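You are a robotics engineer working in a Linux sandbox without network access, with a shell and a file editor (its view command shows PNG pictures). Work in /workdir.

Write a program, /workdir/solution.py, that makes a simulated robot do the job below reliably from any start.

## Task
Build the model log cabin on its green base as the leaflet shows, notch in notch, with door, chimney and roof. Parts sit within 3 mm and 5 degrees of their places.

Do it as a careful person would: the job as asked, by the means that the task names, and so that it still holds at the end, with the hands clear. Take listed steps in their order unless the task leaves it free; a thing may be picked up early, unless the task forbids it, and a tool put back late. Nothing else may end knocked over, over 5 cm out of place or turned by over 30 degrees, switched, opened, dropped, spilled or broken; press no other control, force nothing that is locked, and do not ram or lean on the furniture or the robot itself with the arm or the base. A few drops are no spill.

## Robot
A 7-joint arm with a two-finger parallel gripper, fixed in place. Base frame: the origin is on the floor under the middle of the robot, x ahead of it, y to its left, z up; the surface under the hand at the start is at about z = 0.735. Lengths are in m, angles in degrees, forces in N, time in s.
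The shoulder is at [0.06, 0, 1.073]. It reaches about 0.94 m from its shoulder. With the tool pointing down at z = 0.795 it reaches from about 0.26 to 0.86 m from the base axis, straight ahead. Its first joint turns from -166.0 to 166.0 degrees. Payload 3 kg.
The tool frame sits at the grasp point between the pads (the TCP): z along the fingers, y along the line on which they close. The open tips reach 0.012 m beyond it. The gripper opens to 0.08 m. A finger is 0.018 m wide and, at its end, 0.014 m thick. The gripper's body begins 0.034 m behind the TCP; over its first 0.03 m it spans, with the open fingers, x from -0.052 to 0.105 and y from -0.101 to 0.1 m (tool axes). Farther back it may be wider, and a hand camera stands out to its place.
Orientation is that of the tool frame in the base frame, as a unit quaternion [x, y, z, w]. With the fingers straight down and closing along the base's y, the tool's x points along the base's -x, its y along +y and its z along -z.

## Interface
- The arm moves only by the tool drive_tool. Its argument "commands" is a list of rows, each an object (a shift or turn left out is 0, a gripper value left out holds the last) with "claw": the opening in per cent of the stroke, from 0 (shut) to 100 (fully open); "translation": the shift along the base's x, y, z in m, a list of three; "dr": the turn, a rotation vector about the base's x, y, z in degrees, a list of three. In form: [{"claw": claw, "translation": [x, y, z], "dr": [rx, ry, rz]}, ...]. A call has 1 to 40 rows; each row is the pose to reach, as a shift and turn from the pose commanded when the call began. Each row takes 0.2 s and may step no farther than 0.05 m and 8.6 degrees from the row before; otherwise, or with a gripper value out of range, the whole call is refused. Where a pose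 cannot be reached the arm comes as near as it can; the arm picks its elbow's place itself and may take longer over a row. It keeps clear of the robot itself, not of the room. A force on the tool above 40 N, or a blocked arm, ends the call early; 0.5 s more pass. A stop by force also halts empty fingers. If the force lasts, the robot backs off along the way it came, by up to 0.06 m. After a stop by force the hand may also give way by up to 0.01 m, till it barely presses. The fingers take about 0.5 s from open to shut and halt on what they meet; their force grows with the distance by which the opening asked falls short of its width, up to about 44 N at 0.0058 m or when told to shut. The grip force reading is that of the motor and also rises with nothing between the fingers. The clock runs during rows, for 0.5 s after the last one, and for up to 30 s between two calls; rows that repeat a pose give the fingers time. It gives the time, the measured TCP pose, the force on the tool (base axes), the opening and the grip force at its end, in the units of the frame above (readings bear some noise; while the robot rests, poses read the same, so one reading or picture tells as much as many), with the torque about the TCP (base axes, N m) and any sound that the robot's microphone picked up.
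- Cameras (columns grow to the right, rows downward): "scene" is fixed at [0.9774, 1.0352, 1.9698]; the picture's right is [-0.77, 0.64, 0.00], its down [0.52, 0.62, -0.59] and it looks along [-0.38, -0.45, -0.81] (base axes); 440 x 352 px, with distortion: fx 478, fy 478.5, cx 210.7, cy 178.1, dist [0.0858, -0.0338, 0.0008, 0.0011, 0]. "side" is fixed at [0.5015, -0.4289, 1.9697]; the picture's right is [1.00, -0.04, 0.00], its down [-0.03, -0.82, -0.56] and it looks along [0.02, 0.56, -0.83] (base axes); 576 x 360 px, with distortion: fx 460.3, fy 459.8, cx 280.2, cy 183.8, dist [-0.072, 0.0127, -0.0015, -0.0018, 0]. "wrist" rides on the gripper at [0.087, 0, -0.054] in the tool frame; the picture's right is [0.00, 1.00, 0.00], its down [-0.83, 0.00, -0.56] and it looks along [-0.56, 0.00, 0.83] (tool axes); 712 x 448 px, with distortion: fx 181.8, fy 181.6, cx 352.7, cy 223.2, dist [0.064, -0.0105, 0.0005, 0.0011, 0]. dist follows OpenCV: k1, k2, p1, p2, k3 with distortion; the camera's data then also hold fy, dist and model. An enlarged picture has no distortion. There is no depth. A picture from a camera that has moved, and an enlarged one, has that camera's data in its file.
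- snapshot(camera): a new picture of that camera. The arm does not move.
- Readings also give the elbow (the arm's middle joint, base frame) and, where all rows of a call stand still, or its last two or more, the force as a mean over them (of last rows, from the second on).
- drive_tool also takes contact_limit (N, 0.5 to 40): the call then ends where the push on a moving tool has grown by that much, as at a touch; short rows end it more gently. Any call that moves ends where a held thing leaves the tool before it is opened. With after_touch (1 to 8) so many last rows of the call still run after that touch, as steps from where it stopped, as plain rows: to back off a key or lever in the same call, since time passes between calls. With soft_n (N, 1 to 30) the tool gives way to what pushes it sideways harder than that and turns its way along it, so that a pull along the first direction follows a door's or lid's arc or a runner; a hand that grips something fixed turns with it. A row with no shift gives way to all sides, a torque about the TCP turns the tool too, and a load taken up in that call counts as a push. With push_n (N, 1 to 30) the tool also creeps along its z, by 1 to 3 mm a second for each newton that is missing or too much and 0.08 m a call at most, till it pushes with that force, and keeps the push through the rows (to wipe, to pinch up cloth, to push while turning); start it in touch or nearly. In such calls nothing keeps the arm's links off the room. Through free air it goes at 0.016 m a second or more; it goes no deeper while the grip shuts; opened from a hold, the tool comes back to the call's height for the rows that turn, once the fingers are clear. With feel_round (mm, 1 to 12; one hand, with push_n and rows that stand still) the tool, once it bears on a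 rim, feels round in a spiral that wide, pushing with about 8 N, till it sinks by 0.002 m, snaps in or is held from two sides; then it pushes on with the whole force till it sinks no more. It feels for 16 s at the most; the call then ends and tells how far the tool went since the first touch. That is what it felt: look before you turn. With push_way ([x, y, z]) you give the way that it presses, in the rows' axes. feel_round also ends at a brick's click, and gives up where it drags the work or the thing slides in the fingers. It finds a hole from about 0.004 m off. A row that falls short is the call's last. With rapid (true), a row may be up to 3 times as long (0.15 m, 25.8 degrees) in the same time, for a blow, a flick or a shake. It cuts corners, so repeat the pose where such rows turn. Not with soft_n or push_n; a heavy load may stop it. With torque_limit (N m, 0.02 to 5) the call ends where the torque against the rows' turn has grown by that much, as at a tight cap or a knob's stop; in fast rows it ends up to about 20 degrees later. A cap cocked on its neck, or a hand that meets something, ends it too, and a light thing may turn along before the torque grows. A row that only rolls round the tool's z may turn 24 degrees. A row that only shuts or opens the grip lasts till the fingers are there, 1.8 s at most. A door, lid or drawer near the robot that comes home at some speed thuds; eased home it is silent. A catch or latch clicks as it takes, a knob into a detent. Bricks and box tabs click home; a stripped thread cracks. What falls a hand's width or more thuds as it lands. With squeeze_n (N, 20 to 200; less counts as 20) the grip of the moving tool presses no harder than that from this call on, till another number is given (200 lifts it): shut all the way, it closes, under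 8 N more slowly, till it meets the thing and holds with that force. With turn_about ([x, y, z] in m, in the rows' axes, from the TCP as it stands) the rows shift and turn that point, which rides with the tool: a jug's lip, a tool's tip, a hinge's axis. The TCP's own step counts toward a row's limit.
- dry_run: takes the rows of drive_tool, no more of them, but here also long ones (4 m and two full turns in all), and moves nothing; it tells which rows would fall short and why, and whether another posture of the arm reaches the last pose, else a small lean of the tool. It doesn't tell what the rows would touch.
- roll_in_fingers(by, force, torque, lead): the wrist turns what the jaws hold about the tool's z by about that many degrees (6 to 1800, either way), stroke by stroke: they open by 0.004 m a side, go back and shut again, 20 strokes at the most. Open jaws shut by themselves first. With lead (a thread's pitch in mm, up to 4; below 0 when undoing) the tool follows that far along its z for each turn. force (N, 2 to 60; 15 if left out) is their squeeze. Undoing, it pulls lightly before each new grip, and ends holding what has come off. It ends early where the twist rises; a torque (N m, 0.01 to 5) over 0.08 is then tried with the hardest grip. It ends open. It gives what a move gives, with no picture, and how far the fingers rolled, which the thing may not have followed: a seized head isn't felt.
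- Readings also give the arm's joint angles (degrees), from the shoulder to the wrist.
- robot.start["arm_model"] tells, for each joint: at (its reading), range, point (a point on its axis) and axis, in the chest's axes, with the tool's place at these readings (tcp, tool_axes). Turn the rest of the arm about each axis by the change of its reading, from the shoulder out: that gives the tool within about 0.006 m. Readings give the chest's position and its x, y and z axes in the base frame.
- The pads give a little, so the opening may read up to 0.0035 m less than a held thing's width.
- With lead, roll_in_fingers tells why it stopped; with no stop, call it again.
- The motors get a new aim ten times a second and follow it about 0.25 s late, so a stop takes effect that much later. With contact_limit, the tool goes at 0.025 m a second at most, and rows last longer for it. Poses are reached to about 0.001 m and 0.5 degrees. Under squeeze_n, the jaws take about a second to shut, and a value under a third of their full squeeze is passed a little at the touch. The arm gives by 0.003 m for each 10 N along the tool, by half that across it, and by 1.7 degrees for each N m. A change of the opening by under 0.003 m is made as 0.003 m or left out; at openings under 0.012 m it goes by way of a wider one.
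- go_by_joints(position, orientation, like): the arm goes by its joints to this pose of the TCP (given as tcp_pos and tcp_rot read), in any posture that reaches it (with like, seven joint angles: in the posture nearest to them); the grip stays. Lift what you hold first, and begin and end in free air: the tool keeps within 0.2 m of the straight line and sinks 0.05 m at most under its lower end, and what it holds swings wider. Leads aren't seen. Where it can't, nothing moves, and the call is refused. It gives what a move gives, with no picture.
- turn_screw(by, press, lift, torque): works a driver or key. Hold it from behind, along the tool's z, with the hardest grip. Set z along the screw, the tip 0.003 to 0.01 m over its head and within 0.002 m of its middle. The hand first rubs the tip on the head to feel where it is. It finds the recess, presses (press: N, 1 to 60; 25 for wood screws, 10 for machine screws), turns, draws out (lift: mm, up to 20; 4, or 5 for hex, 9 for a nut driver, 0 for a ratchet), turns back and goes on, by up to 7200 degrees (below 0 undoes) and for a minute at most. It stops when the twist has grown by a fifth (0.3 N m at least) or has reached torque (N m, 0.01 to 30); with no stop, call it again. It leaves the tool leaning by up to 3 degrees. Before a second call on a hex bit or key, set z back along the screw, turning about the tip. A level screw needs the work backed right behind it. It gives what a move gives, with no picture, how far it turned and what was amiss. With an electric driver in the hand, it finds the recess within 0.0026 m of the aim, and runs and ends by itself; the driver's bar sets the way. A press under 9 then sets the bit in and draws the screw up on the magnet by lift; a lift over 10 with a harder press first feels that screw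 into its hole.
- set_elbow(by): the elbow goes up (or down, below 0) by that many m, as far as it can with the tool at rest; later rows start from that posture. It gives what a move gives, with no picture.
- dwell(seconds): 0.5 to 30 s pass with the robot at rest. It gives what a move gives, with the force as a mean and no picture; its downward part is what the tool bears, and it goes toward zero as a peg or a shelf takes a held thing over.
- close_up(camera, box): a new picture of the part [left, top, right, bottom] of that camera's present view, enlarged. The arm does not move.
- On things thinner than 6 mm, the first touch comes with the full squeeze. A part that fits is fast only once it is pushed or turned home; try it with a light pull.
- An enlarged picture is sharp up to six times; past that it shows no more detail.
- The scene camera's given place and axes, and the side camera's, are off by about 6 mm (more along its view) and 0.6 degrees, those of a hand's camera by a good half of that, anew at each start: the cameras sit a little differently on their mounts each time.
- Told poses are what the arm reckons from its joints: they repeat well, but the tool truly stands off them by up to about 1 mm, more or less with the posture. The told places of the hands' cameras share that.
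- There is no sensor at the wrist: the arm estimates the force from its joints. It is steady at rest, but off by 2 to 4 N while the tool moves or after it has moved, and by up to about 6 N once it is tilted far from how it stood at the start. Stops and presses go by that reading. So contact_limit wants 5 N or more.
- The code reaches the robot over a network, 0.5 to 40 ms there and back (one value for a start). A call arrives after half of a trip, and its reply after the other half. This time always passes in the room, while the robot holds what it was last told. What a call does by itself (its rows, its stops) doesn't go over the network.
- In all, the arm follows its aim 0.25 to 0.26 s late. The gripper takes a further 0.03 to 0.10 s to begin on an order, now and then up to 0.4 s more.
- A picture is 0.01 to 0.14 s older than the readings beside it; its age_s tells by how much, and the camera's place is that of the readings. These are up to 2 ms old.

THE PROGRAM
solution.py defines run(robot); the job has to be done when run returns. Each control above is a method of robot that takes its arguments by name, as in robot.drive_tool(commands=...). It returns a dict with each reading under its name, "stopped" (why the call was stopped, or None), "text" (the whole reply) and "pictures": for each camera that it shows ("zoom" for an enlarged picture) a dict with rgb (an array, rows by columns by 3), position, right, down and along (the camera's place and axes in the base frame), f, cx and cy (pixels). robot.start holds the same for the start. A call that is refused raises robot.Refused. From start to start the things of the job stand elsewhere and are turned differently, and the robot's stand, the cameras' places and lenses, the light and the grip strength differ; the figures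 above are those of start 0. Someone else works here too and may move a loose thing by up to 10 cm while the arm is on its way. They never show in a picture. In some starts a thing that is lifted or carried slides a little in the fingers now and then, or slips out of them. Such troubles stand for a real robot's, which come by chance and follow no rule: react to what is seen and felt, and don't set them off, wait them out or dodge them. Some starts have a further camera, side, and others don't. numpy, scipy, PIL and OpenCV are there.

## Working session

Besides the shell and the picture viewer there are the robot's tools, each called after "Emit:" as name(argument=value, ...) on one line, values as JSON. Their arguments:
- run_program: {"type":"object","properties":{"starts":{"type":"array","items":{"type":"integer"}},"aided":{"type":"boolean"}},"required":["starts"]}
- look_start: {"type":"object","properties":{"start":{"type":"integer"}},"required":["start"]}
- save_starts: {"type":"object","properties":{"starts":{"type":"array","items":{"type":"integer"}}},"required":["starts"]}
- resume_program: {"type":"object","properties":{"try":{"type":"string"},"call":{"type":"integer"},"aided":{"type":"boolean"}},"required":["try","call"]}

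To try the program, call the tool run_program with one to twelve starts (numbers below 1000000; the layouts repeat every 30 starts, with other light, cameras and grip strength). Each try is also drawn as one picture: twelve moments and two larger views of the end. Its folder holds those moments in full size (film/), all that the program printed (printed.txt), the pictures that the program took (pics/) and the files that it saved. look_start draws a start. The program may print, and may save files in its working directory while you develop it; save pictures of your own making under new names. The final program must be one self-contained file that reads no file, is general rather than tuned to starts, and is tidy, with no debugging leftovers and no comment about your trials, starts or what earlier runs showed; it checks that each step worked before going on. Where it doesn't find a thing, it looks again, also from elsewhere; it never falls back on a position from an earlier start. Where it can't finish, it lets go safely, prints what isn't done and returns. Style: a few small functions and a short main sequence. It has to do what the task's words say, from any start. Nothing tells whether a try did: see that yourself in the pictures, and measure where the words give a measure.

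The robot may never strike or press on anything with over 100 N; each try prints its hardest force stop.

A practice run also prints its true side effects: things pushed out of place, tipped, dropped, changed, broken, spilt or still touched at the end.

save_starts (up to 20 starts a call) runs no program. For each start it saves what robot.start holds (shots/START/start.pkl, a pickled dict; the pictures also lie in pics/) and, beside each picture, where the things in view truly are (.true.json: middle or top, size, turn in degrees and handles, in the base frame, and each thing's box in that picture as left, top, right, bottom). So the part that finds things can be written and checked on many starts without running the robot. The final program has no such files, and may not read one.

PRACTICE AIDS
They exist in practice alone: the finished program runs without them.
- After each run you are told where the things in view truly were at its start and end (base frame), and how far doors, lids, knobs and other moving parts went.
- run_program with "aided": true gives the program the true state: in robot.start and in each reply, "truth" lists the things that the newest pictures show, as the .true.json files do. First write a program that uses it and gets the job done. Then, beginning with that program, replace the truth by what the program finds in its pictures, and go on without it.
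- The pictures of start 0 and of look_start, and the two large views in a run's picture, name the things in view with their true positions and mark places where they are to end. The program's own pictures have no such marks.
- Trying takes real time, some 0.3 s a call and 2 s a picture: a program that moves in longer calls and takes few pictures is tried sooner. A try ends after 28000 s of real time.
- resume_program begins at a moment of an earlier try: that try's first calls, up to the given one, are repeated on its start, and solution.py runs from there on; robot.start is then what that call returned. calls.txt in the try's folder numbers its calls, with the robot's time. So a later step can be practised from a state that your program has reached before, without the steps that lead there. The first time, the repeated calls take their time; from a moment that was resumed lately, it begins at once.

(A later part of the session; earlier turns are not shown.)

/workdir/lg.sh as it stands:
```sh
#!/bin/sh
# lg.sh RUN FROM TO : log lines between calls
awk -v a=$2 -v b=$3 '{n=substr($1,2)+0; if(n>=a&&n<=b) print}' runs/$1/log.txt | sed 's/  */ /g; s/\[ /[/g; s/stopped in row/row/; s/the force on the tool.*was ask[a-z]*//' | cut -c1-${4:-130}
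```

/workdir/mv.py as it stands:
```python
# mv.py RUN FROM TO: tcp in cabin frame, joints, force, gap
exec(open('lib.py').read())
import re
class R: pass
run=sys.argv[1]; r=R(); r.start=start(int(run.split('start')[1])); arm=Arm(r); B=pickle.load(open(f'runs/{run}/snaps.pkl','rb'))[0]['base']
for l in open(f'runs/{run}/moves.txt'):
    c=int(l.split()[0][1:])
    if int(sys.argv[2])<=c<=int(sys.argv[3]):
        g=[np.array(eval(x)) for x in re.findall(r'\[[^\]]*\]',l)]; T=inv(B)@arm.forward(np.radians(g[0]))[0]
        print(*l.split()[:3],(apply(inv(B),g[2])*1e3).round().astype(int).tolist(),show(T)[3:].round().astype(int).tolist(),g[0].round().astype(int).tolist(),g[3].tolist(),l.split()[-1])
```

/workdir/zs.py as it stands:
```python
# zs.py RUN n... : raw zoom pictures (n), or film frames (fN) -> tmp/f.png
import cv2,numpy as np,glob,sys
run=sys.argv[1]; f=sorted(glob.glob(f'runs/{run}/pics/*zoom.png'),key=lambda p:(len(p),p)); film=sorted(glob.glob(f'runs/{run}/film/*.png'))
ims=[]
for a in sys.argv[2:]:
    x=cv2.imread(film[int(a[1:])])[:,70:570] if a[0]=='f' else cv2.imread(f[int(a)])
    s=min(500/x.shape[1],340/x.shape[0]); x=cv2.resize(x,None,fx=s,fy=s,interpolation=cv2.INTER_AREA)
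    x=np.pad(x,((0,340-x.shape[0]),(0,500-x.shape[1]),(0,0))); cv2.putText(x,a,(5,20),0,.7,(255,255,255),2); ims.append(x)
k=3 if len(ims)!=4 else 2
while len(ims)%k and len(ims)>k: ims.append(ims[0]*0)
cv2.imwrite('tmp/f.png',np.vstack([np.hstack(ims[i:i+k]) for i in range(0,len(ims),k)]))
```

```bash
cd /workdir && python mv.py 050_start210 139 147; ./lg.sh 050_start210 225 520 150 | grep -v " down \|shows" | head -30; python zs.py 050_start210 4 5 12 37 48 77; grep -h -B1 "! drive" runs/050_start20[69]/log.txt | sed 's/  */ /g' | cut -c1-140
```

```text
c139 go_by 368.1 [251, -66, 77] [176, 0, 0] [19, 34, 0, 104, -2, 45, -114] [-1.1, -1.3, -0.2] 0.0386
c140 drive 369.8 [253, -65, 58] [176, 0, 0] [19, 37, 0, 104, -3, 43, -114] [-1.1, 0.3, -1.6] 0.0386
c143 drive 371.1 [252, -70, 32] [180, 0, 0] [17, 38, 1, 107, -1, 35, -116] [-0.3, -1.9, -1.9] 0.0386
c144 drive 373.0 [253, -69, 8] [-180, 0, 0] [17, 41, 2, 107, -1, 32, -116] [-1.6, -2.1, 1.7] 0.0386
c145 drive 373.9 [253, -70, 9] [-180, 0, 0] [17, 41, 1, 107, -1, 32, -116] [-1.2, -1.4, -0.4] 0.0386
c146 drive 374.6 [253, -70, 9] [-180, 0, 0] [17, 41, 1, 107, -1, 32, -116] [-1.2, -1.5, -0.9] 0.0465
c147 drive 375.7 [252, -70, 68] [-180, 0, 0] [16, 34, 2, 109, -2, 38, -115] [-1.4, -0.4, -1.0] 0.0465
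c297 base 0.42 [0.7 -0.1 0.7 -0. -0. -0. ] [0.5 -0.4 0.4 0. -0. 0. ] pic104
c302 sight long log 0.61 [-228.4 -20.2 -7.4 3.1 0.5 -0.1] pic105
c306 sight long log 0.58 [-228.1 -20.1 -6.8 2.2 0.4 0. ] pic106
c306 take long log 1.72 [-311.1 -20.3 -2.2 -177.8 0.4 0. ] [-83. 0. 4. 180. 0. 0.] 
c311 load long log 0.48 [-227.7 -20.4 33.2 0.4 0.1 0. ] [0.4 -0.5 0.4 -2. 0.4 -0.5] pic107
c315 base 0.57 [0.1 -0.1 0.1 -0. -0. 0. ] [-0.6 -0. -0.6 -0. -0. 0. ] pic108
c315 load long log 0.43 [0.6 45.6 37.6 0.4 -0. -0.1] [-0.3 0.1 0. 0.5 0. 0.2] pic108
c317 ! drive_tool row 1:  [-1.7, -1.4, -0.1] 0.0227 []
c317 Trying again: the long log does not go down
c322 base 0.59 [0.4 -0. -0.1 -0. -0. 0. ] [0.3 0.1 -0.2 -0. -0. -0. ] pic109
c322 load long log 0.45 [0.5 45.6 37.8 0.6 -0.3 0.3] [0.3 -0.2 0.1 0.3 0.4 0.1] pic109
c324 ! drive_tool row 1:  [-1.9, -1.3, 1.2] 0.0227 []
c324 Trying again: the long log does not go down
c407 base 0.42 [0.4 -0.1 0.6 -0. -0. -0.1] [0. -0.1 0.6 0. -0. -0.1] pic136
c452 Trying again: no long log is in sight
c155 take short log 0.36 [252.2 -20. -2.5 179.1 0.2 0. ] [ -0. 0. 4. 180. 0. 0.] 
c157 ! drive_tool stopped in row 2: the force on the tool changed by as much as was aske [2.7, 0.4, 1.5] 0.0385 []
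--
c202 take short log 0.34 [ 252.3 -20.2 -2.4 -179.9 0.1 -0. ] [ -0. 0. 4. 180. 0. 0.] 
c204 ! drive_tool stopped in row 3: the force on the tool changed by as much as was aske [-0.4, 1.3, 1.8] 0.0385 []
--
c540 load chimney 0.63 [ 107.2 1.3 24.9 -0.1 -0.6 -179.8] [ 0.8 -0. -0.5 0.1 -0.3 0. ] pic151
c543 ! drive_tool stopped in row 4: the force on the tool changed by as much as was aske [-0.5, 1.2, 0.4] 0.036 []
--
c632 load ridge pole 0.58 [ 0.7 0.5 146.9 -2.7 0. 0.1] [ 1. -0.7 -0.4 -2.4 0. 0. ] pic171
c635 ! drive_tool stopped in row 4: the force on the tool changed by as much as was aske [0.9, -1.0, 1.7] 0.0146 []
--
c653 load ridge pole 0.51 [ -0.5 0.7 145.1 -1.1 -0.3 0.2] [-0. -0. 0. -1.3 0. -0.1] pic175
c656 ! drive_tool stopped in row 4: the force on the tool changed by as much as was aske [2.2, 0.5, 2.6] 0.0148 []
--
c108 take short log 1.08 [ 252.6 -71.5 1.9 -170.7 0.1 0. ] [ -0. -1.4 7.9 -170. -0. 0. ] 
c110 ! drive_tool stopped in row 2: the force on the tool changed by as much as was aske [0.5, 0.5, 1.7] 0.0385 []
--
c403 load ridge pole 0.57 [ -0.1 0.7 145. 2.9 -0.2 -0.3] [0.2 0. 2.3 2.8 0.2 0.3] pic105
c406 ! drive_tool stopped in row 4: the force on the tool changed by as much as was aske [0.5, 0.1, 3.4] 0.0145 []
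```

View /workdir/tmp/f.png

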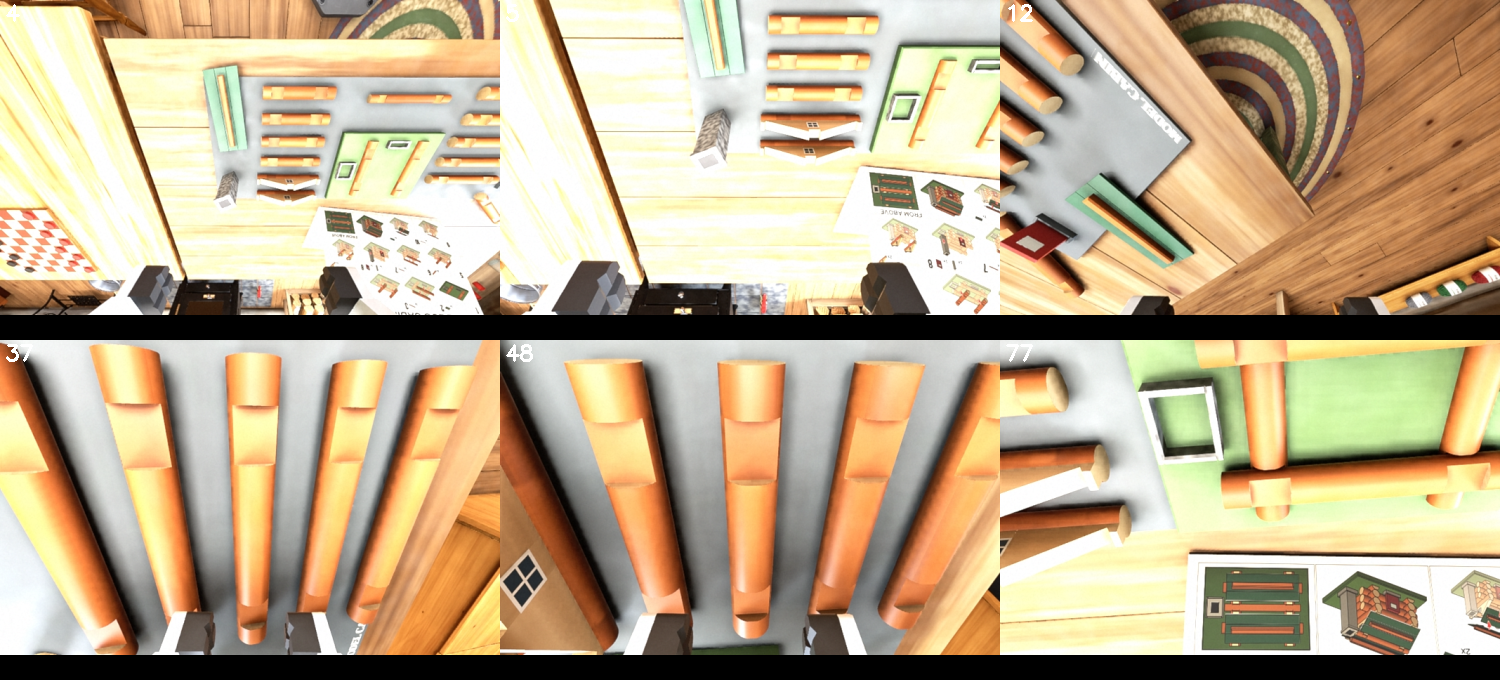

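```bash
cd /workdir && for s in 206 209; do echo == $s; grep -E "gable" runs/050_start$s/log.txt | head -4 | sed 's/  */ /g' | cut -c1-120; done; python mv.py 050_start206 156 157;  python mv.py 050_start206 203 204; python mv.py 050_start209 109 110; echo == 200; grep -E "gable|Trying|door" runs/050_start200/log.txt | sed 's/  */ /g' | cut -c1-130 | head -32
```

```text
== 206
c76 gable 0.68 [368.7 51.7 -5.9 -0.6 -0.1 91.3]
c76 gable 0.46 [-200.3 126. 72. 7.4 72.5 96.5]
c135 shows gable 0.55 [368.7 51.7 -5.9 -0.6 -0.1 91.3] pic44
c577 sight gable 0.78 [252.3 79.8 -6.1 0. 0.1 0. ] pic157
== 209
c38 gable 0.57 [287.5 74.5 -5.9 -3. 0.2 176.5]
c38 gable 0.64 [251.9 29.8 -6.2 0.8 -0.2 -0.1]
c212 shows gable 0.73 [252.3 29.9 -6. 0.9 0.1 0.2] pic62
c305 shows gable 0.7 [287.5 74.5 -5.9 -3. 0.2 176.5] pic84
c156 drive 324.1 [253, -19, 33] [179, 0, 0] [10, 36, 3, 112, -4, 33, -120] [0.9, -0.9, -0.4] 0.0385
c157 drive 325.9 [253, -20, 10] [179, 0, 0] [9, 38, 3, 111, -4, 32, -120] [2.7, 0.4, 1.5] 0.0385
c203 drive 421.4 [253, -21, 33] [180, 0, 0] [12, 35, 1, 112, -1, 32, -122] [1.2, -0.5, 0.8] 0.0385
c204 drive 423.4 [252, -18, 8] [-179, 0, 0] [11, 39, 2, 112, -1, 29, -123] [-0.4, 1.3, 1.8] 0.0385
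c109 drive 215.9 [252, -77, 36] [-171, 0, 0] [-49, 26, 6, 132, 15, 16, -149] [1.2, 0.1, -0.1] 0.0385
c110 drive 217.5 [252, -75, 20] [-171, 0, 0] [-49, 29, 6, 131, 15, 15, -149] [0.5, 0.5, 1.7] 0.0385
== 200
c71 door 0.53 [-380.5 49.3 -17.6 -2.7 0.7 0.6]
c71 gable 0.66 [252.1 29.4 -5.3 -0.3 -0.7 -0.1]
c71 gable 0.66 [252. 79.6 -5.9 0.1 -0.3 -0.1]
c202 shows door 0.48 [-380.5 49.3 -17.6 -2.7 0.7 0.6] pic61
c224 shows gable 0.66 [252.1 29.4 -5.3 -0.3 -0.7 -0.1] pic67
c294 shows door 0.5 [-380.5 49.3 -17.6 -2.7 0.7 0.6] pic84
c339 sight door 0.72 [-380.4 51.6 -18.5 -0.8 0. 0.1] pic94
c339 take door 0.43 [-380.3 48.4 33.5 180. -0.8 -89.9] [ -0. -4. 52. 180. 0. -90.] 
c344 load door 0.57 [-380.5 53. 22.4 1.3 -0.3 -0. ] [ 1. 0.3 -0.4 0.4 -2. 0. ] pic95
c349 load door 0.61 [ 0.5 -67.9 25. -0.3 0.1 -0.4] [-0. -0.2 -0.1 -0.1 0.3 0.2] pic96
c352 down door 0 [ -0.2 -66.6 0.7 0.1 -0.2 0.1] [-0.1 0.3 -0.4 0.2 -0.1 -0.1] 
c352 down door 0 [ -0.2 -66.6 0.7 0.1 -0.2 0.1] [-0.1 0.3 -0.4 0.2 -0.1 -0.1] 
c355 seated door 0.76 [ -0.3 -68.3 -0.1 -1.2 -0. 0.1] [-0.1 -1.6 -0.5 -1.2 -0. 0.2] pic97
c361 sight gable 0.66 [252.4 79.8 -6.5 0. 0. 0. ] pic98
c362 shows gable 0.76 [252.1 29.4 -5.3 -0.3 -0.7 -0.1] pic99
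c362 take gable 0.85 [ 216.4 79.8 22.5 -180. 0. 0. ] [-36. 0. 29. 180. 0. 0.] 
c367 load gable 0.74 [252.5 79.3 32.9 0.1 -0.1 -0.1] [-0.2 0.2 0.6 -0. 0.1 0. ] pic100
c368 Trying again: the gable slipped out of the fingers
c376 shows door 0.58 [ 0.5 -66.9 0.3 -0. 0. 0.1] pic103
c380 sight gable 0.73 [252.4 29.8 -6.4 0. 0.1 -0. ] pic104
c380 take gable 0.86 [ 216.4 29.8 22.6 -180. 0.1 -0. ] [-36. 0. 29. 180. 0. 0.] 
c385 load gable 0.75 [251.9 30.5 33.1 0.3 0. -0.1] [-0.7 -0.2 0.1 0.4 -0.1 0.1] pic105
c389 shows door 0.31 [ -0.1 -67.4 0.5 -0. 0. -0.2] pic106
c389 load gable 0.62 [ 59.6 0.7 98.8 -0.4 -0.5 -89.9] [-0. 0.1 0.1 -0.3 0.3 0. ] pic106
c392 down gable 0 [ 60.3 -0.5 74.4 0. 0.2 -90.2] [ 0.1 -0.1 -0.3 0. -0.2 -0. ] 
c392 down gable 0 [ 60.3 -0.5 74.4 0. 0.2 -90.2] [ 0.1 -0.1 -0.3 0. -0.2 -0. ] 
c395 shows door 0.63 [ 0.1 -67.1 0.2 -0. 0. -0.2] pic107
c395 seated gable 0.71 [ 59.8 -0.4 73.4 -0.1 0. -90.2] [ 0.3 -0.5 -0.6 -0.1 0. 0. ] pic107
c395 Trying again: no gable can be gripped
c409 shows door 0.46 [ 0.1 -67.2 0.3 -0. 0. -0.1] pic111
c409 shows gable 0.6 [60.2 -0.2 74. 0. 0. 89.9] pic111
c409 Trying again: no gable can be gripped
```

```bash
cd /workdir && echo == 204; grep -v " down \|shows\| base \|fixture" runs/050_start204/log.txt | sed 's/  */ /g; s/\[ /[/g' | cut -c1-130 | head -78 | tail -n +1
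```

```text
== 204
c88 tips 0.41 [527.8 27.3 1023.7 -179.7 0.2 -86.5] [-0. -0. 9.3 -0. 0. 0. ] 
c88 door 0.53 [-378.9 50.2 -17.7 2.9 -0.2 -179.7]
c88 short log 0.52 [253. -169.7 -1.2 -15.8 -6. 1.7]
c88 short log 0.53 [252.8 -70.7 -2.9 -3.7 -4.3 0.2]
c88 short log 0.53 [252.9 -120.4 -2.4 -9.7 -4. 0.6]
c88 short log 0.58 [253.2 -21.1 -4. -1.7 -2.8 -0.2]
c88 gable 0.58 [253.1 28.7 -6. -0.3 -0.3 -0.1]
c88 chimney 0.57 [398.1 29.8 -17.5 -0.7 0.7 172.2]
c88 ridge pole 0.53 [-18.1 -187. -9.8 13.1 -0.1 173.5]
c88 long log 0.57 [-227.7 -170.2 -5.3 1.6 -0.8 -0.4]
c88 long log 0.58 [-228. -119.5 -5.7 3.4 -0.4 -0.1]
c88 long log 0.53 [-227.9 -69.7 -5.9 3.3 -0.3 -0.1]
c88 roof panel 0.62 [-411.8 -98.3 -11.5 -0.2 0.7 49. ]
c88 long log 0.49 [-390.1 134. -9.2 -8.3 3.4 147.1]
c88 long log 0.65 [-227.9 -19.7 -5.7 1.3 -0.4 -0.1]
c88 long log 0.48 [-227.9 30.3 -6. 2.4 -0.2 -0.1]
c88 roof panel 0.59 [426.7 -175.5 -14.7 0.4 -3.6 134.9]
c88 gable 0.44 [127.3 96.2 79. -9.1 67.5 73.6]
c88 setup 0 [528.2 27. 762.3 0. -0. -89.9] [-2.4 -0.3 -11.6 -0.2 -0.1 -0.1] 
c91 sight gable 0.15 [124.9 95.6 76.4 3.6 72. 89.4] pic35
c91 Trying again: the gable is not where it was
c147 sight gable 0.11 [126.1 81.1 94. -4. 62.5 85.2] pic55
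c147 Trying again: the gable is not where it was
c176 sight long log 0.56 [-228.1 -69.7 -6.2 2.3 0.2 -0. ] pic64
c176 take long log 0.65 [-228.1 -69.8 -2.2 -177.7 0.2 -0. ] [-0. 0. 4. 180. 0. 0.] 
c181 load long log 0.39 [-227.9 -69.2 34.1 0.4 0.1 -0.1] [0.5 -0.1 -0.3 -1.6 0.3 -0.3] pic65
c185 load long log 0.42 [0.8 44.9 38.3 2.1 -0. -0. ] [-0. 0.2 0.1 2.2 -0.1 0.1] pic66
c191 seated long log 0.56 [-0.1 46. 12.2 1.2 0.1 -0. ] [-0.4 0.7 -0.4 1.2 0.1 0. ] pic67
c196 sight long log 0.41 [-227.9 -119.8 -5.9 -0.8 0. -0.1] pic68
c199 sight long log 0.58 [-228.2 -119.8 -6.6 1.1 0.5 -0. ] pic69
c200 take long log 0.85 [-264.8 -119.8 -2.3 -178.9 0.5 -0. ] [-36.6 0. 4. 180. 0. 0. ] 
c205 load long log 0.36 [-227.7 -78.3 33.4 4.8 0.1 -0.1] [0.8 0.2 -0.2 3.8 0.5 0.1] pic71
c208 load long log 0.36 [0.1 -44.5 37.6 -1. 0.1 -0.2] [-0.2 -0.3 0. -1. -0. 0.1] pic72
c214 seated long log 0.45 [0.1 -44.6 12.4 -0.7 0.2 0.3] [-0.2 0.3 -0.4 -0.7 0.2 0.4] pic73
c217 sight short log 0.59 [252.3 -20.5 -6.4 -0.2 0.2 -0. ] pic74
c220 sight short log 0.63 [252.2 -20.4 -6.7 0.2 0.4 -0. ] pic75
c221 take short log 1.34 [184.2 -20.3 -2.3 -179.8 0.4 -0. ] [-68. 0. 4. 180. 0. 0.] 
c226 load short log 0.47 [252.3 -20.5 33.7 1.3 0.2 -0. ] [0.7 -0.1 -0.7 1. -0.1 -0.5] pic77
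c229 load short log 0.36 [60.9 0.2 49.8 -0.4 -0.2 -89.7] [-0.2 0. -0. -0.1 0.5 0.1] pic78
c235 seated short log 0.56 [60.4 -0.5 25.5 -0.8 -0.5 -90. ] [0.4 -0. 0.8 -0.8 -0.5 0.1] pic79
c240 sight short log 0.55 [252.3 -120.3 -6.3 -1.2 0.2 -0.1] pic80
c243 sight short log 0.52 [252.4 -120.5 -6.1 0.3 0.1 -0.1] pic81
c244 take short log 0.34 [252.4 -120.5 -2.1 -179.7 0.1 -0.1] [-0. 0. 4. 180. 0. 0.] 
c249 load short log 0.35 [252.3 -120.6 34.4 1.2 -0. -0.1] [0.9 -0.2 -0.6 0.7 -0.2 -0. ] pic83
c249 Trying again: the short log does not show in the fingers
c256 load short log 0.35 [-59.9 -0.9 48.6 0. 0.4 -90.5] [0.7 -0.1 1.4 0.2 -0.3 0. ] pic84
c256 Trying again: the short log does not show in the fingers
c262 ! drive_tool stopped in row 11: the force on the tool changed by as much as was ask [-1.4, 0.1, -1.1] 0.0226 []
c334 sight short log 0.56 [252.1 -68.4 -5.5 -2.2 0.1 0.4] pic108
c336 sight short log 0.6 [252.8 -68.2 -5.4 -2.5 -0.2 0.3] pic109
c336 take short log 1.33 [232.8 -69.3 2.4 -172.5 -0.2 0.3] [-20. -1.4 7.9 -170. -0. 0. ] 
c341 load short log 0.48 [252.4 -68.4 34.3 -1.1 0.1 0.3] [-0.5 0.3 0.6 1.2 -0.3 -0.1] pic110
c347 load short log 0.55 [-59.8 -0.1 50.5 -2.1 -0.1 -90. ] [0. -0.3 0.2 -2.2 0. 0. ] pic111
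c353 seated short log 0.57 [-60.2 0.2 24.9 -2. 0. -89.8] [-0.3 -0.1 0.1 -2. 0. 0.2] pic112
c357 sight long log 0.51 [-227.9 -169.9 -5.7 -0.2 -0. -0.1] pic113
c358 take long log 0.32 [-227.9 -169.9 -1.7 179.8 -0. -0.1] [-0. 0. 4. 180. 0. 0.] 
c363 load long log 0.48 [-227.5 -78. 34.2 0.9 0.3 0.1] [0.8 0.3 0.3 1.1 -0.1 0.3] pic115
c367 load long log 0.47 [0. 45.5 62.3 -0.3 -0.2 0.1] [-0.4 -0.4 -0.4 -0.4 0. 0. ] pic116
c373 seated long log 0.53 [0.5 44.9 37.7 1.2 -0.2 -0.4] [0.2 -0.3 0.2 1.2 -0.2 -0.3] pic117
c377 sight long log 0.53 [-227.8 -19.6 -6.3 0.4 0.2 -0. ] pic118
c379 sight long log 0.56 [-227.8 -19.6 -6.3 1. 0.2 -0. ] pic119
c380 take long log 0.28 [-227.8 -19.7 -2.3 -179. 0.2 -0. ] [-0. 0. 4. 180. 0. 0.] 
c385 load long log 0.42 [-227.6 -19.4 33.5 -0.4 0.1 -0. ] [-0. -0.1 -0.6 -1.6 0.2 0.1] pic121
c388 load long log 0.43 [0.1 -45.1 62.2 1. -0.3 -0. ] [-0.2 -0.2 0.1 1.3 0.1 0. ] pic122
c394 seated long log 0.51 [0.1 -44.8 37.7 0.2 -0.2 -0. ] [0.4 0.1 0.4 0.2 -0.2 0.1] pic123
c399 sight short log 0.52 [253.1 -120.8 -6.2 1.5 0.1 0.3] pic124
c401 sight short log 0.51 [253.1 -120.6 -5.9 0.6 -0.1 0.3] pic125
c402 take short log 0.34 [253.1 -120.7 -1.9 -179.4 -0.1 0.3] [-0. 0. 4. 180. 0. 0.] 
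c407 load short log 0.33 [213.5 -78.2 34.3 1. -0. 0.2] [0.3 0.1 -0.3 0.3 0. -0.3] pic127
c407 Trying again: the short log does not show in the fingers
c412 load short log 0.38 [60.1 -0.5 75.1 0.1 -0.2 -90. ] [0.3 -0.4 -0.6 0.5 0.1 -0.3] pic128
c418 seated short log 0.54 [60.1 0.1 49.9 0.3 -0.1 -90. ] [-0.1 -0.3 0.3 0.3 -0.1 0.1] pic129
c423 sight short log 0.4 [-378.3 125.5 -8.7 32.1 2.1 146.9] pic130
c424 take short log 1.14 [-378.1 126. -4.8 172.9 -2.1 -33.1] [0. 1.7 3.6 -155. 0. -180. ] 
c429 load short log 0.24 [-378.4 103.4 32. 30.2 2.6 147. ] [0.3 -0.1 -0.9 1.6 0.6 -0. ] pic132
c429 Trying again: the short log does not show in the fingers
c436 load short log 0.32 [-60.3 -0.3 74.6 -1. 0.4 89.6] [-0.1 0.2 -0.5 0.9 0.7 0. ] pic133
c436 Trying again: the short log does not show in the fingers
```

```bash
cd /workdir && python zs.py 050_start204 5 83 84 107 108 130; ./lg.sh 050_start204 256 336 | head; python mv.py 050_start204 256 268
```

```text
c256 base 0.54 [-0. 0.1 0.4 -0. -0. -0. ] [-0.5 0.1 0.3 0. 0. 0. ] pic84
c256 shows short log 0.41 [60. 0.1 25. -0. 0. 90. ] pic84
c256 load short log 0.35 [-59.9 -0.9 48.6 0. 0.4 -90.5] [0.7 -0.1 1.4 0.2 -0.3 0. ] pic84
c256 Trying again: the short log does not show in the fingers
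c262 ! drive_tool row 11:  [-1.4, 0.1, -1.1] 0.0226 []
c329 base 0.5 [0.1 -0.2 1.1 -0. -0. -0. ] [0.1 -0.3 0.7 0. 0. -0. ] pic107
c329 shows long log 0.39 [0.1 44.8 13.4 -0. -0. -0. ] pic107
c329 shows long log 0.54 [0.1 -45.2 13.4 -0. -0. -0. ] pic107
c329 shows short log 0.36 [60.1 -0.3 25.7 -0. 0. 90. ] pic107
c334 sight short log 0.56 [252.1 -68.4 -5.5 -2.2 0.1 0.4] pic108
c257 drive 576.1 [-60, 0, 54] [180, 0, -90] [5, 17, 5, 142, -4, 21, 14] [-0.4, -1.9, -2.0] 0.0226
c258 drive 577.2 [-60, 0, 94] [180, 0, -90] [5, 11, 6, 142, -2, 27, 13] [-1.2, -1.1, -3.2] 0.0226
c259 drive 581.4 [115, -31, 94] [-180, 0, -45] [-14, 7, 3, 148, -1, 24, -55] [-1.4, 1.8, -2.7] 0.0226
c260 drive 585.4 [252, -121, 94] [-180, 0, 0] [-30, 3, -3, 154, 1, 23, -124] [0.2, 1.1, -2.2] 0.0226
c261 drive 586.5 [252, -120, 38] [-180, 0, 0] [-30, 14, -2, 153, 2, 13, -125] [-1.1, -1.1, -1.9] 0.0226
c262 drive 589.3 [253, -121, 2] [-180, 0, 0] [-31, 21, -1, 151, 3, 8, -125] [-1.4, 0.1, -1.1] 0.0226
c263 drive 590.2 [253, -121, 2] [-180, 0, 0] [-31, 21, -1, 151, 3, 8, -125] [-1.4, 0.2, -0.9] 0.0427
c264 drive 591.1 [253, -121, 2] [-180, 0, 0] [-31, 21, -1, 151, 3, 8, -125] [-1.4, 0.2, -0.8] 0.0506
c265 drive 592.5 [253, -121, 62] [-180, 0, 0] [-31, 9, -2, 153, 1, 17, -124] [-1.7, -0.5, -1.8] 0.0506
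c266 drive 594.1 [253, -121, 173] [-180, 0, 0] [-30, -10, -3, 153, -1, 37, -123] [-1.3, -0.7, -2.3] 0.0506
c267 go_by 597.7 [253, -121, 260] [180, 0, -123] [-33, -20, 0, 147, 0, 52, 0] [-0.9, 1.2, -2.2] 0.0506
```

View /workdir/tmp/f.png

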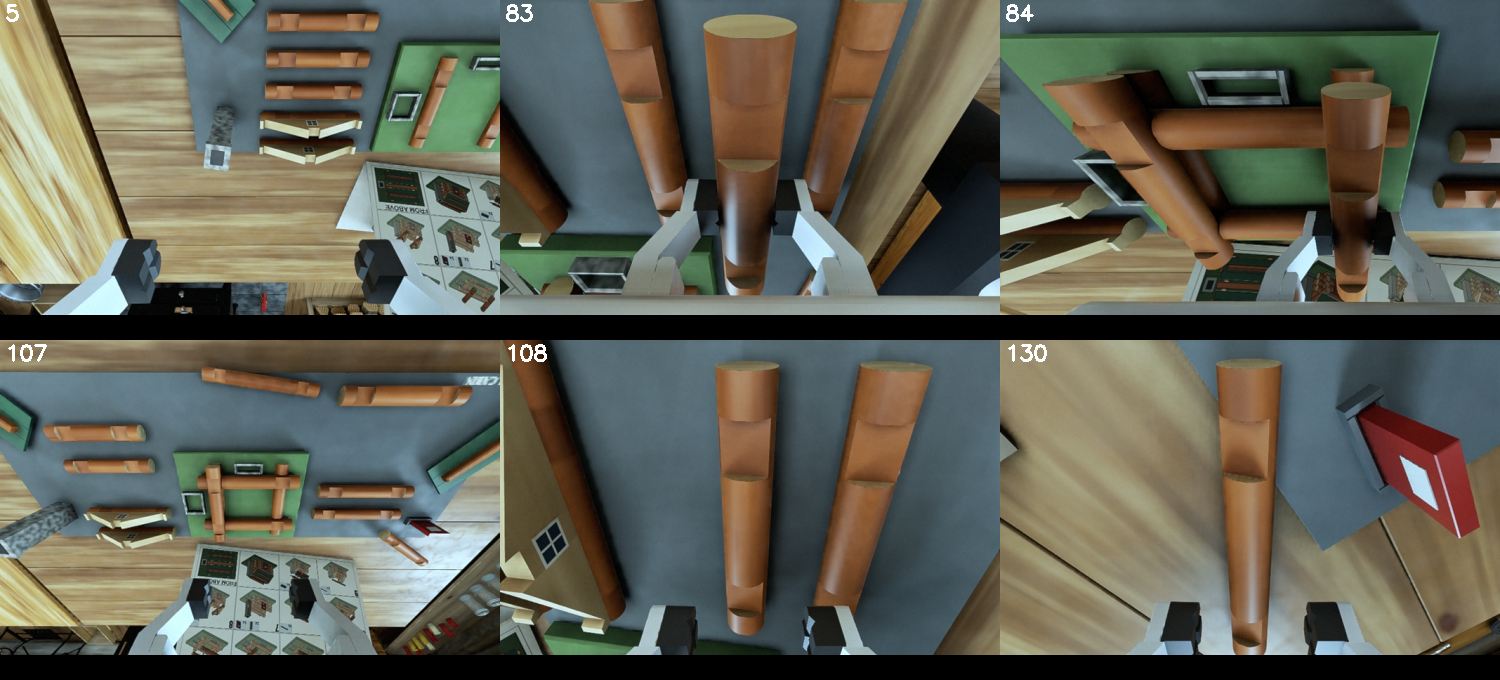

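```bash
cd /workdir && for s in 207 208; do echo == $s; grep -E "ridge|Trying|take|! " runs/050_start$s/log.txt | sed 's/  */ /g; s/\[ /[/g' | cut -c1-120 | awk '/no ridge pole is in/{exit} {print}' | head -24; done
```

```text
== 207
c33 ridge pole 0.62 [4. -172.4 -9.1 0.3 -1.1 167.9]
c42 take long log 0.3 [-228. -70.1 -2.6 -179.7 0. -0.1] [-0. 0. 4. 180. 0. 0.] 
c63 take long log 0.89 [-264.8 -119.4 -2.6 179.4 -0.2 -0.1] [-36.6 0. 4. 180. 0. 0. ] 
c85 take short log 1.06 [252.2 -72.1 1.3 -170. 0.1 -0.1] [-0. -1.4 7.9 -170. -0. 0. ] 
c106 take short log 0.4 [251.8 -120.7 -2.6 179.5 -0. -0. ] [-0. 0. 4. 180. 0. 0.] 
c128 take long log 0.3 [-228.1 -169.8 -2.4 -178.7 -0.1 0. ] [-0. 0. 4. 180. 0. 0.] 
c147 sight ridge pole 0.73 [4. -173.5 -9.7 2.8 0.3 167.8] pic41
c147 take ridge pole 1.42 [4. -173.1 -1.7 177.2 -0.3 -12.2] [-0. 0. 8. 180. 0. 180.] 
c152 load ridge pole 0.71 [3.7 -124.7 30. 0.4 0.1 167.7] [-0.6 0.9 0.6 2.4 -0.1 -0.2] pic42
c157 load ridge pole 0.62 [-277.1 -127.8 14.8 -1.2 0.3 179.8] [-0.2 -0.1 0.1 1.2 -0.1 0.1] pic43
c160 down ridge pole 0 [-277.1 -127.2 -9.3 0.1 -0. 179.8] [0.2 -0.7 -0.8 -0.1 -0. -0. ] 
c160 down ridge pole 0 [-277.1 -127.2 -9.3 0.1 -0. 179.8] [0.2 -0.7 -0.8 -0.1 -0. -0. ] 
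c163 seated ridge pole 0.73 [-277.2 -127.2 -10.1 -1.7 0.1 179.7] [-0.2 -0.7 -0. -1.7 0.1 -0.1] pic44
c166 Trying again: the long log is not where it was
c223 take long log 1.81 [-296.5 -74.5 1.6 173.9 0.1 -141.2] [0. 7.9 1.4 -100. 0. -180. ] 
c244 take long log 0.81 [0.2 -49. 43.7 169.2 0.2 -0. ] [0. 0.7 3.9 -170. 0. -180. ] 
c264 take short log 1.36 [320.4 -21. -2.3 -179.7 0.1 -0. ] [68. 0. 4. 180. 0. 0.] 
c286 take short log 0.32 [252.1 -170.8 -2.5 179.1 -0.1 -0.1] [-0. 0. 4. 180. 0. 0.] 
c308 take long log 0.39 [-227.9 30.1 -2.5 -179. 0.1 -0. ] [-0. 0. 4. 180. 0. 0.] 
c330 take long log 3.55 [-161.1 116.5 5. -180. 0.3 -90.4] [81.4 -0. 19.7 180. 0. -90. ] 
c352 take chimney 0.28 [428.9 68. 92.1 -180. 0.3 -81. ] [-0. 0. 109. 180. 0. 180.] 
c372 take door 0.4 [-380.4 48.6 33.6 -180. 0.4 -90.1] [-0. -4. 52. 180. 0. -90.] 
c395 take gable 0.86 [216.3 79.4 22.2 -179.7 0.1 -0. ] [-36. 0. 29. 180. 0. 0.] 
c414 take gable 0.32 [252.5 29.2 28.1 -179.7 0.2 -0. ] [-0. 0. 35. 180. 0. 0.] 
== 208
c63 ridge pole 0.6 [29.2 -241.1 -18.8 6.9 -0.4 -1.3]
c69 take long log 0.31 [-227.4 -69.5 -2.2 -179.6 -0.1 -0. ] [-0. 0. 4. 180. 0. 0.] 
c89 take long log 0.84 [-264.1 -119.4 -2.6 -179.4 0.3 -0. ] [-36.6 0. 4. 180. 0. 0. ] 
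c112 take short log 1.34 [184.4 -19.9 -2.4 -179.6 0.2 -0. ] [-68. 0. 4. 180. 0. 0.] 
c135 take short log 0.33 [252.4 -119.9 -2.2 179.1 -0. -0.1] [-0. 0. 4. 180. 0. 0.] 
c160 take long log 0.28 [-227.7 -169.6 -2.4 -179.4 0.1 0. ] [-0. 0. 4. 180. 0. 0.] 
c168 ! drive_tool stopped in row 7: the held thing left the tool; the commanded pose is [-1.7, -2.1, 2.8] 0.0206 []
c168 Trying again: the long log slipped out of the fingers
c183 take long log 0.86 [-95.4 19.6 38.4 176.4 -23.1 7.8] [-0. 0. 4. 180. 0. 0.] 
c203 take long log 2.54 [-335.3 73. 1.1 179.8 15.1 0.3] [-80.9 0. 7.7 180. 15. 0. ] 
c225 take short log 1.0 [252.4 -71.4 1.5 -170.8 0.1 -0. ] [-0. -1.4 7.9 -170. -0. 0. ] 
c248 take short log 0.34 [252.2 -170.4 -2.3 -178.8 -0. -0. ] [-0. 0. 4. 180. 0. 0.] 
c270 take long log 3.69 [-309.2 30. 13.6 179.9 -0. -89.1] [-81.4 -0. 19.7 180. 0. -90. ] 
c289 take long log 1.47 [-227.6 -7.7 1.9 172.7 0. -0.4] [-0. -5.7 5.7 -135. 0. 0. ] 
c311 take chimney 0.28 [448.6 69.7 92.1 179.9 0.2 -59.6] [-0. -0. 109. 180. 0. -90.] 
c331 take chimney 0.3 [107.1 0.3 109.9 -180. -0.4 -90. ] [-0. -0. 109. 180. 0. -90.] 
c349 take door 0.38 [-379.6 48.7 33.4 179.9 0.1 -90. ] [-0. -4. 52. 180. 0. -90.] 
c372 take gable 0.85 [216.4 79.7 22. 180. 0. 0. ] [-36. 0. 29. 180. 0. 0.] 
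c391 take gable 0.3 [252.4 30. 28.2 -179.9 0.2 -0.1] [-0. 0. 35. 180. 0. 0.] 
c412 sight ridge pole 0.7 [29.7 -241.2 -19. 0.8 0.1 -1.1] pic107
c414 sight ridge pole 0.7 [29.7 -241.3 -19.3 0.3 0.3 -1.1] pic108
c414 take ridge pole 1.27 [29.7 -240.6 -11.3 175.3 0.3 -1.1] [0. 0.7 8. 175. 0. 0. ] 
c418 ! drive_tool stopped in row 10: the held thing left the tool; the commanded pose is [-1.2, -1.0, -0.3] 0.0124 []
c418 Trying again: the ridge pole slipped out of the fingers
```

```bash
cd /workdir; ./lg.sh 050_start207 163 246 | grep -v " down " | cut -c1-110; python mv.py 050_start207 160 168; python mv.py 050_start208 415 419; python zs.py 050_start207 44 45 46 47 48 62
```

```text
c163 seated ridge pole 0.73 [-277.2 -127.2 -10.1 -1.7 0.1 179.7] [-0.2 -0.7 -0. -1.7 0.1 -0.1] pic44
c166 sight long log 0.0 [-229.3 -21.2 -15.1 1.6 6.6 1.3] pic45
c166 Trying again: the long log is not where it was
c215 base 0.5 [0.7 0.5 -0.2 0. 0. -0.1] [0.5 0.3 -0. 0. 0. -0.1] pic63
c215 shows short log 0.58 [60.7 0.4 24.4 0. -0. 89.9] pic63
c215 shows short log 0.52 [-59.3 0.7 24.4 0. -0. 89.9] pic63
c215 shows long log 0.43 [0.8 45.5 36.7 0. 0. -0.1] pic63
c220 sight long log 0.67 [-296.6 -74.3 -6.1 86.9 -0. 38.8] pic64
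c223 sight long log 0.63 [-297. -73.8 -6.3 86.1 -0.1 38.8] pic65
c223 take long log 1.81 [-296.5 -74.5 1.6 173.9 0.1 -141.2] [0. 7.9 1.4 -100. 0. -180. ] 
c228 load long log 0.63 [-297.1 -73.8 33.4 85.1 0. 38.9] [-0.4 0.5 -0.1 1.1 0.4 0.1] pic66
c233 base 0.58 [0.2 -0.7 0. 0. 0. -0.1] [-0.5 -1.2 0.2 -0. 0. 0.1] pic67
c233 shows long log 0.57 [0.3 44.3 36.9 0. 0. -0.1] pic67
c233 load long log 0.6 [1.2 -44.9 66.3 44.8 0.1 -180. ] [-0.1 0.4 0.3 -0.5 0. -0. ] pic67
c239 base 0.48 [0.3 -0.1 0. 0. 0. -0.2] [0.1 0.6 -0. 0. 0. -0.1] pic68
c239 shows long log 0.49 [0.4 44.9 36.9 0. 0. -0.2] pic68
c239 seated long log 0.68 [0.8 -50.2 39.9 21.4 0.1 179.9] [-0.7 1.7 -5.4 -23.6 0.1 -0. ] pic68
c244 sight long log 0.72 [0.2 -49.7 39.7 20.8 -0.2 180. ] pic69
c244 take long log 0.81 [0.2 -49. 43.7 169.2 0.2 -0. ] [0. 0.7 3.9 -170. 0. -180. ] 
c160 drive 263.7 [-276, -126, -1] [176, 0, 0] [63, 31, 9, 129, -7, 24, -57] [-0.2, -1.5, 0.7] 0.0144
c161 drive 264.6 [-276, -126, -1] [176, 0, 0] [63, 31, 9, 129, -7, 24, -57] [-0.2, -1.5, 0.9] 0.0347
c162 drive 265.7 [-276, -123, 59] [176, 0, 0] [61, 22, 11, 130, -5, 31, -59] [-0.3, 0.3, -1.1] 0.0347
c164 drive 267.1 [-276, -123, 59] [176, 0, 0] [61, 22, 11, 130, -5, 31, -59] [-0.2, 0.3, -1.0] 0.0386
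c165 go_by 268.2 [-229, -24, 59] [-176, 0, 0] [66, 29, -2, 120, 0, 27, -71] [-1.9, -0.5, 0.3] 0.0386
c167 drive 270.8 [-228, -24, 59] [-176, 0, 0] [66, 29, -2, 120, 0, 27, -70] [-1.6, -0.8, 0.1] 0.0386
c168 drive 271.7 [-228, -24, 59] [-176, 0, 0] [66, 29, -2, 120, 0, 27, -70] [-1.5, -0.8, 0.2] 0.0464
c415 drive 668.9 [31, -238, 24] [175, 0, -1] [43, 7, -1, 170, -1, 8, -90] [-1.9, 0.1, 0.7] 0.031
c416 drive 671.1 [30, -240, -11] [176, 0, -1] [42, 16, 0, 168, -1, 1, -90] [-0.9, -0.7, 1.7] 0.031
c417 drive 672.0 [30, -240, -11] [176, 0, -1] [42, 16, 0, 168, -1, 1, -90] [-1.1, -0.7, 2.5] 0.0147
c418 drive 675.2 [-11, -199, 24] [176, 0, -1] [46, 10, 4, 163, -1, 12, -84] [-1.2, -1.0, -0.3] 0.0124
c419 drive 676.1 [-11, -199, 24] [176, 0, -1] [46, 10, 4, 163, -1, 12, -84] [-0.7, -0.3, 0.2] 0.0124
```

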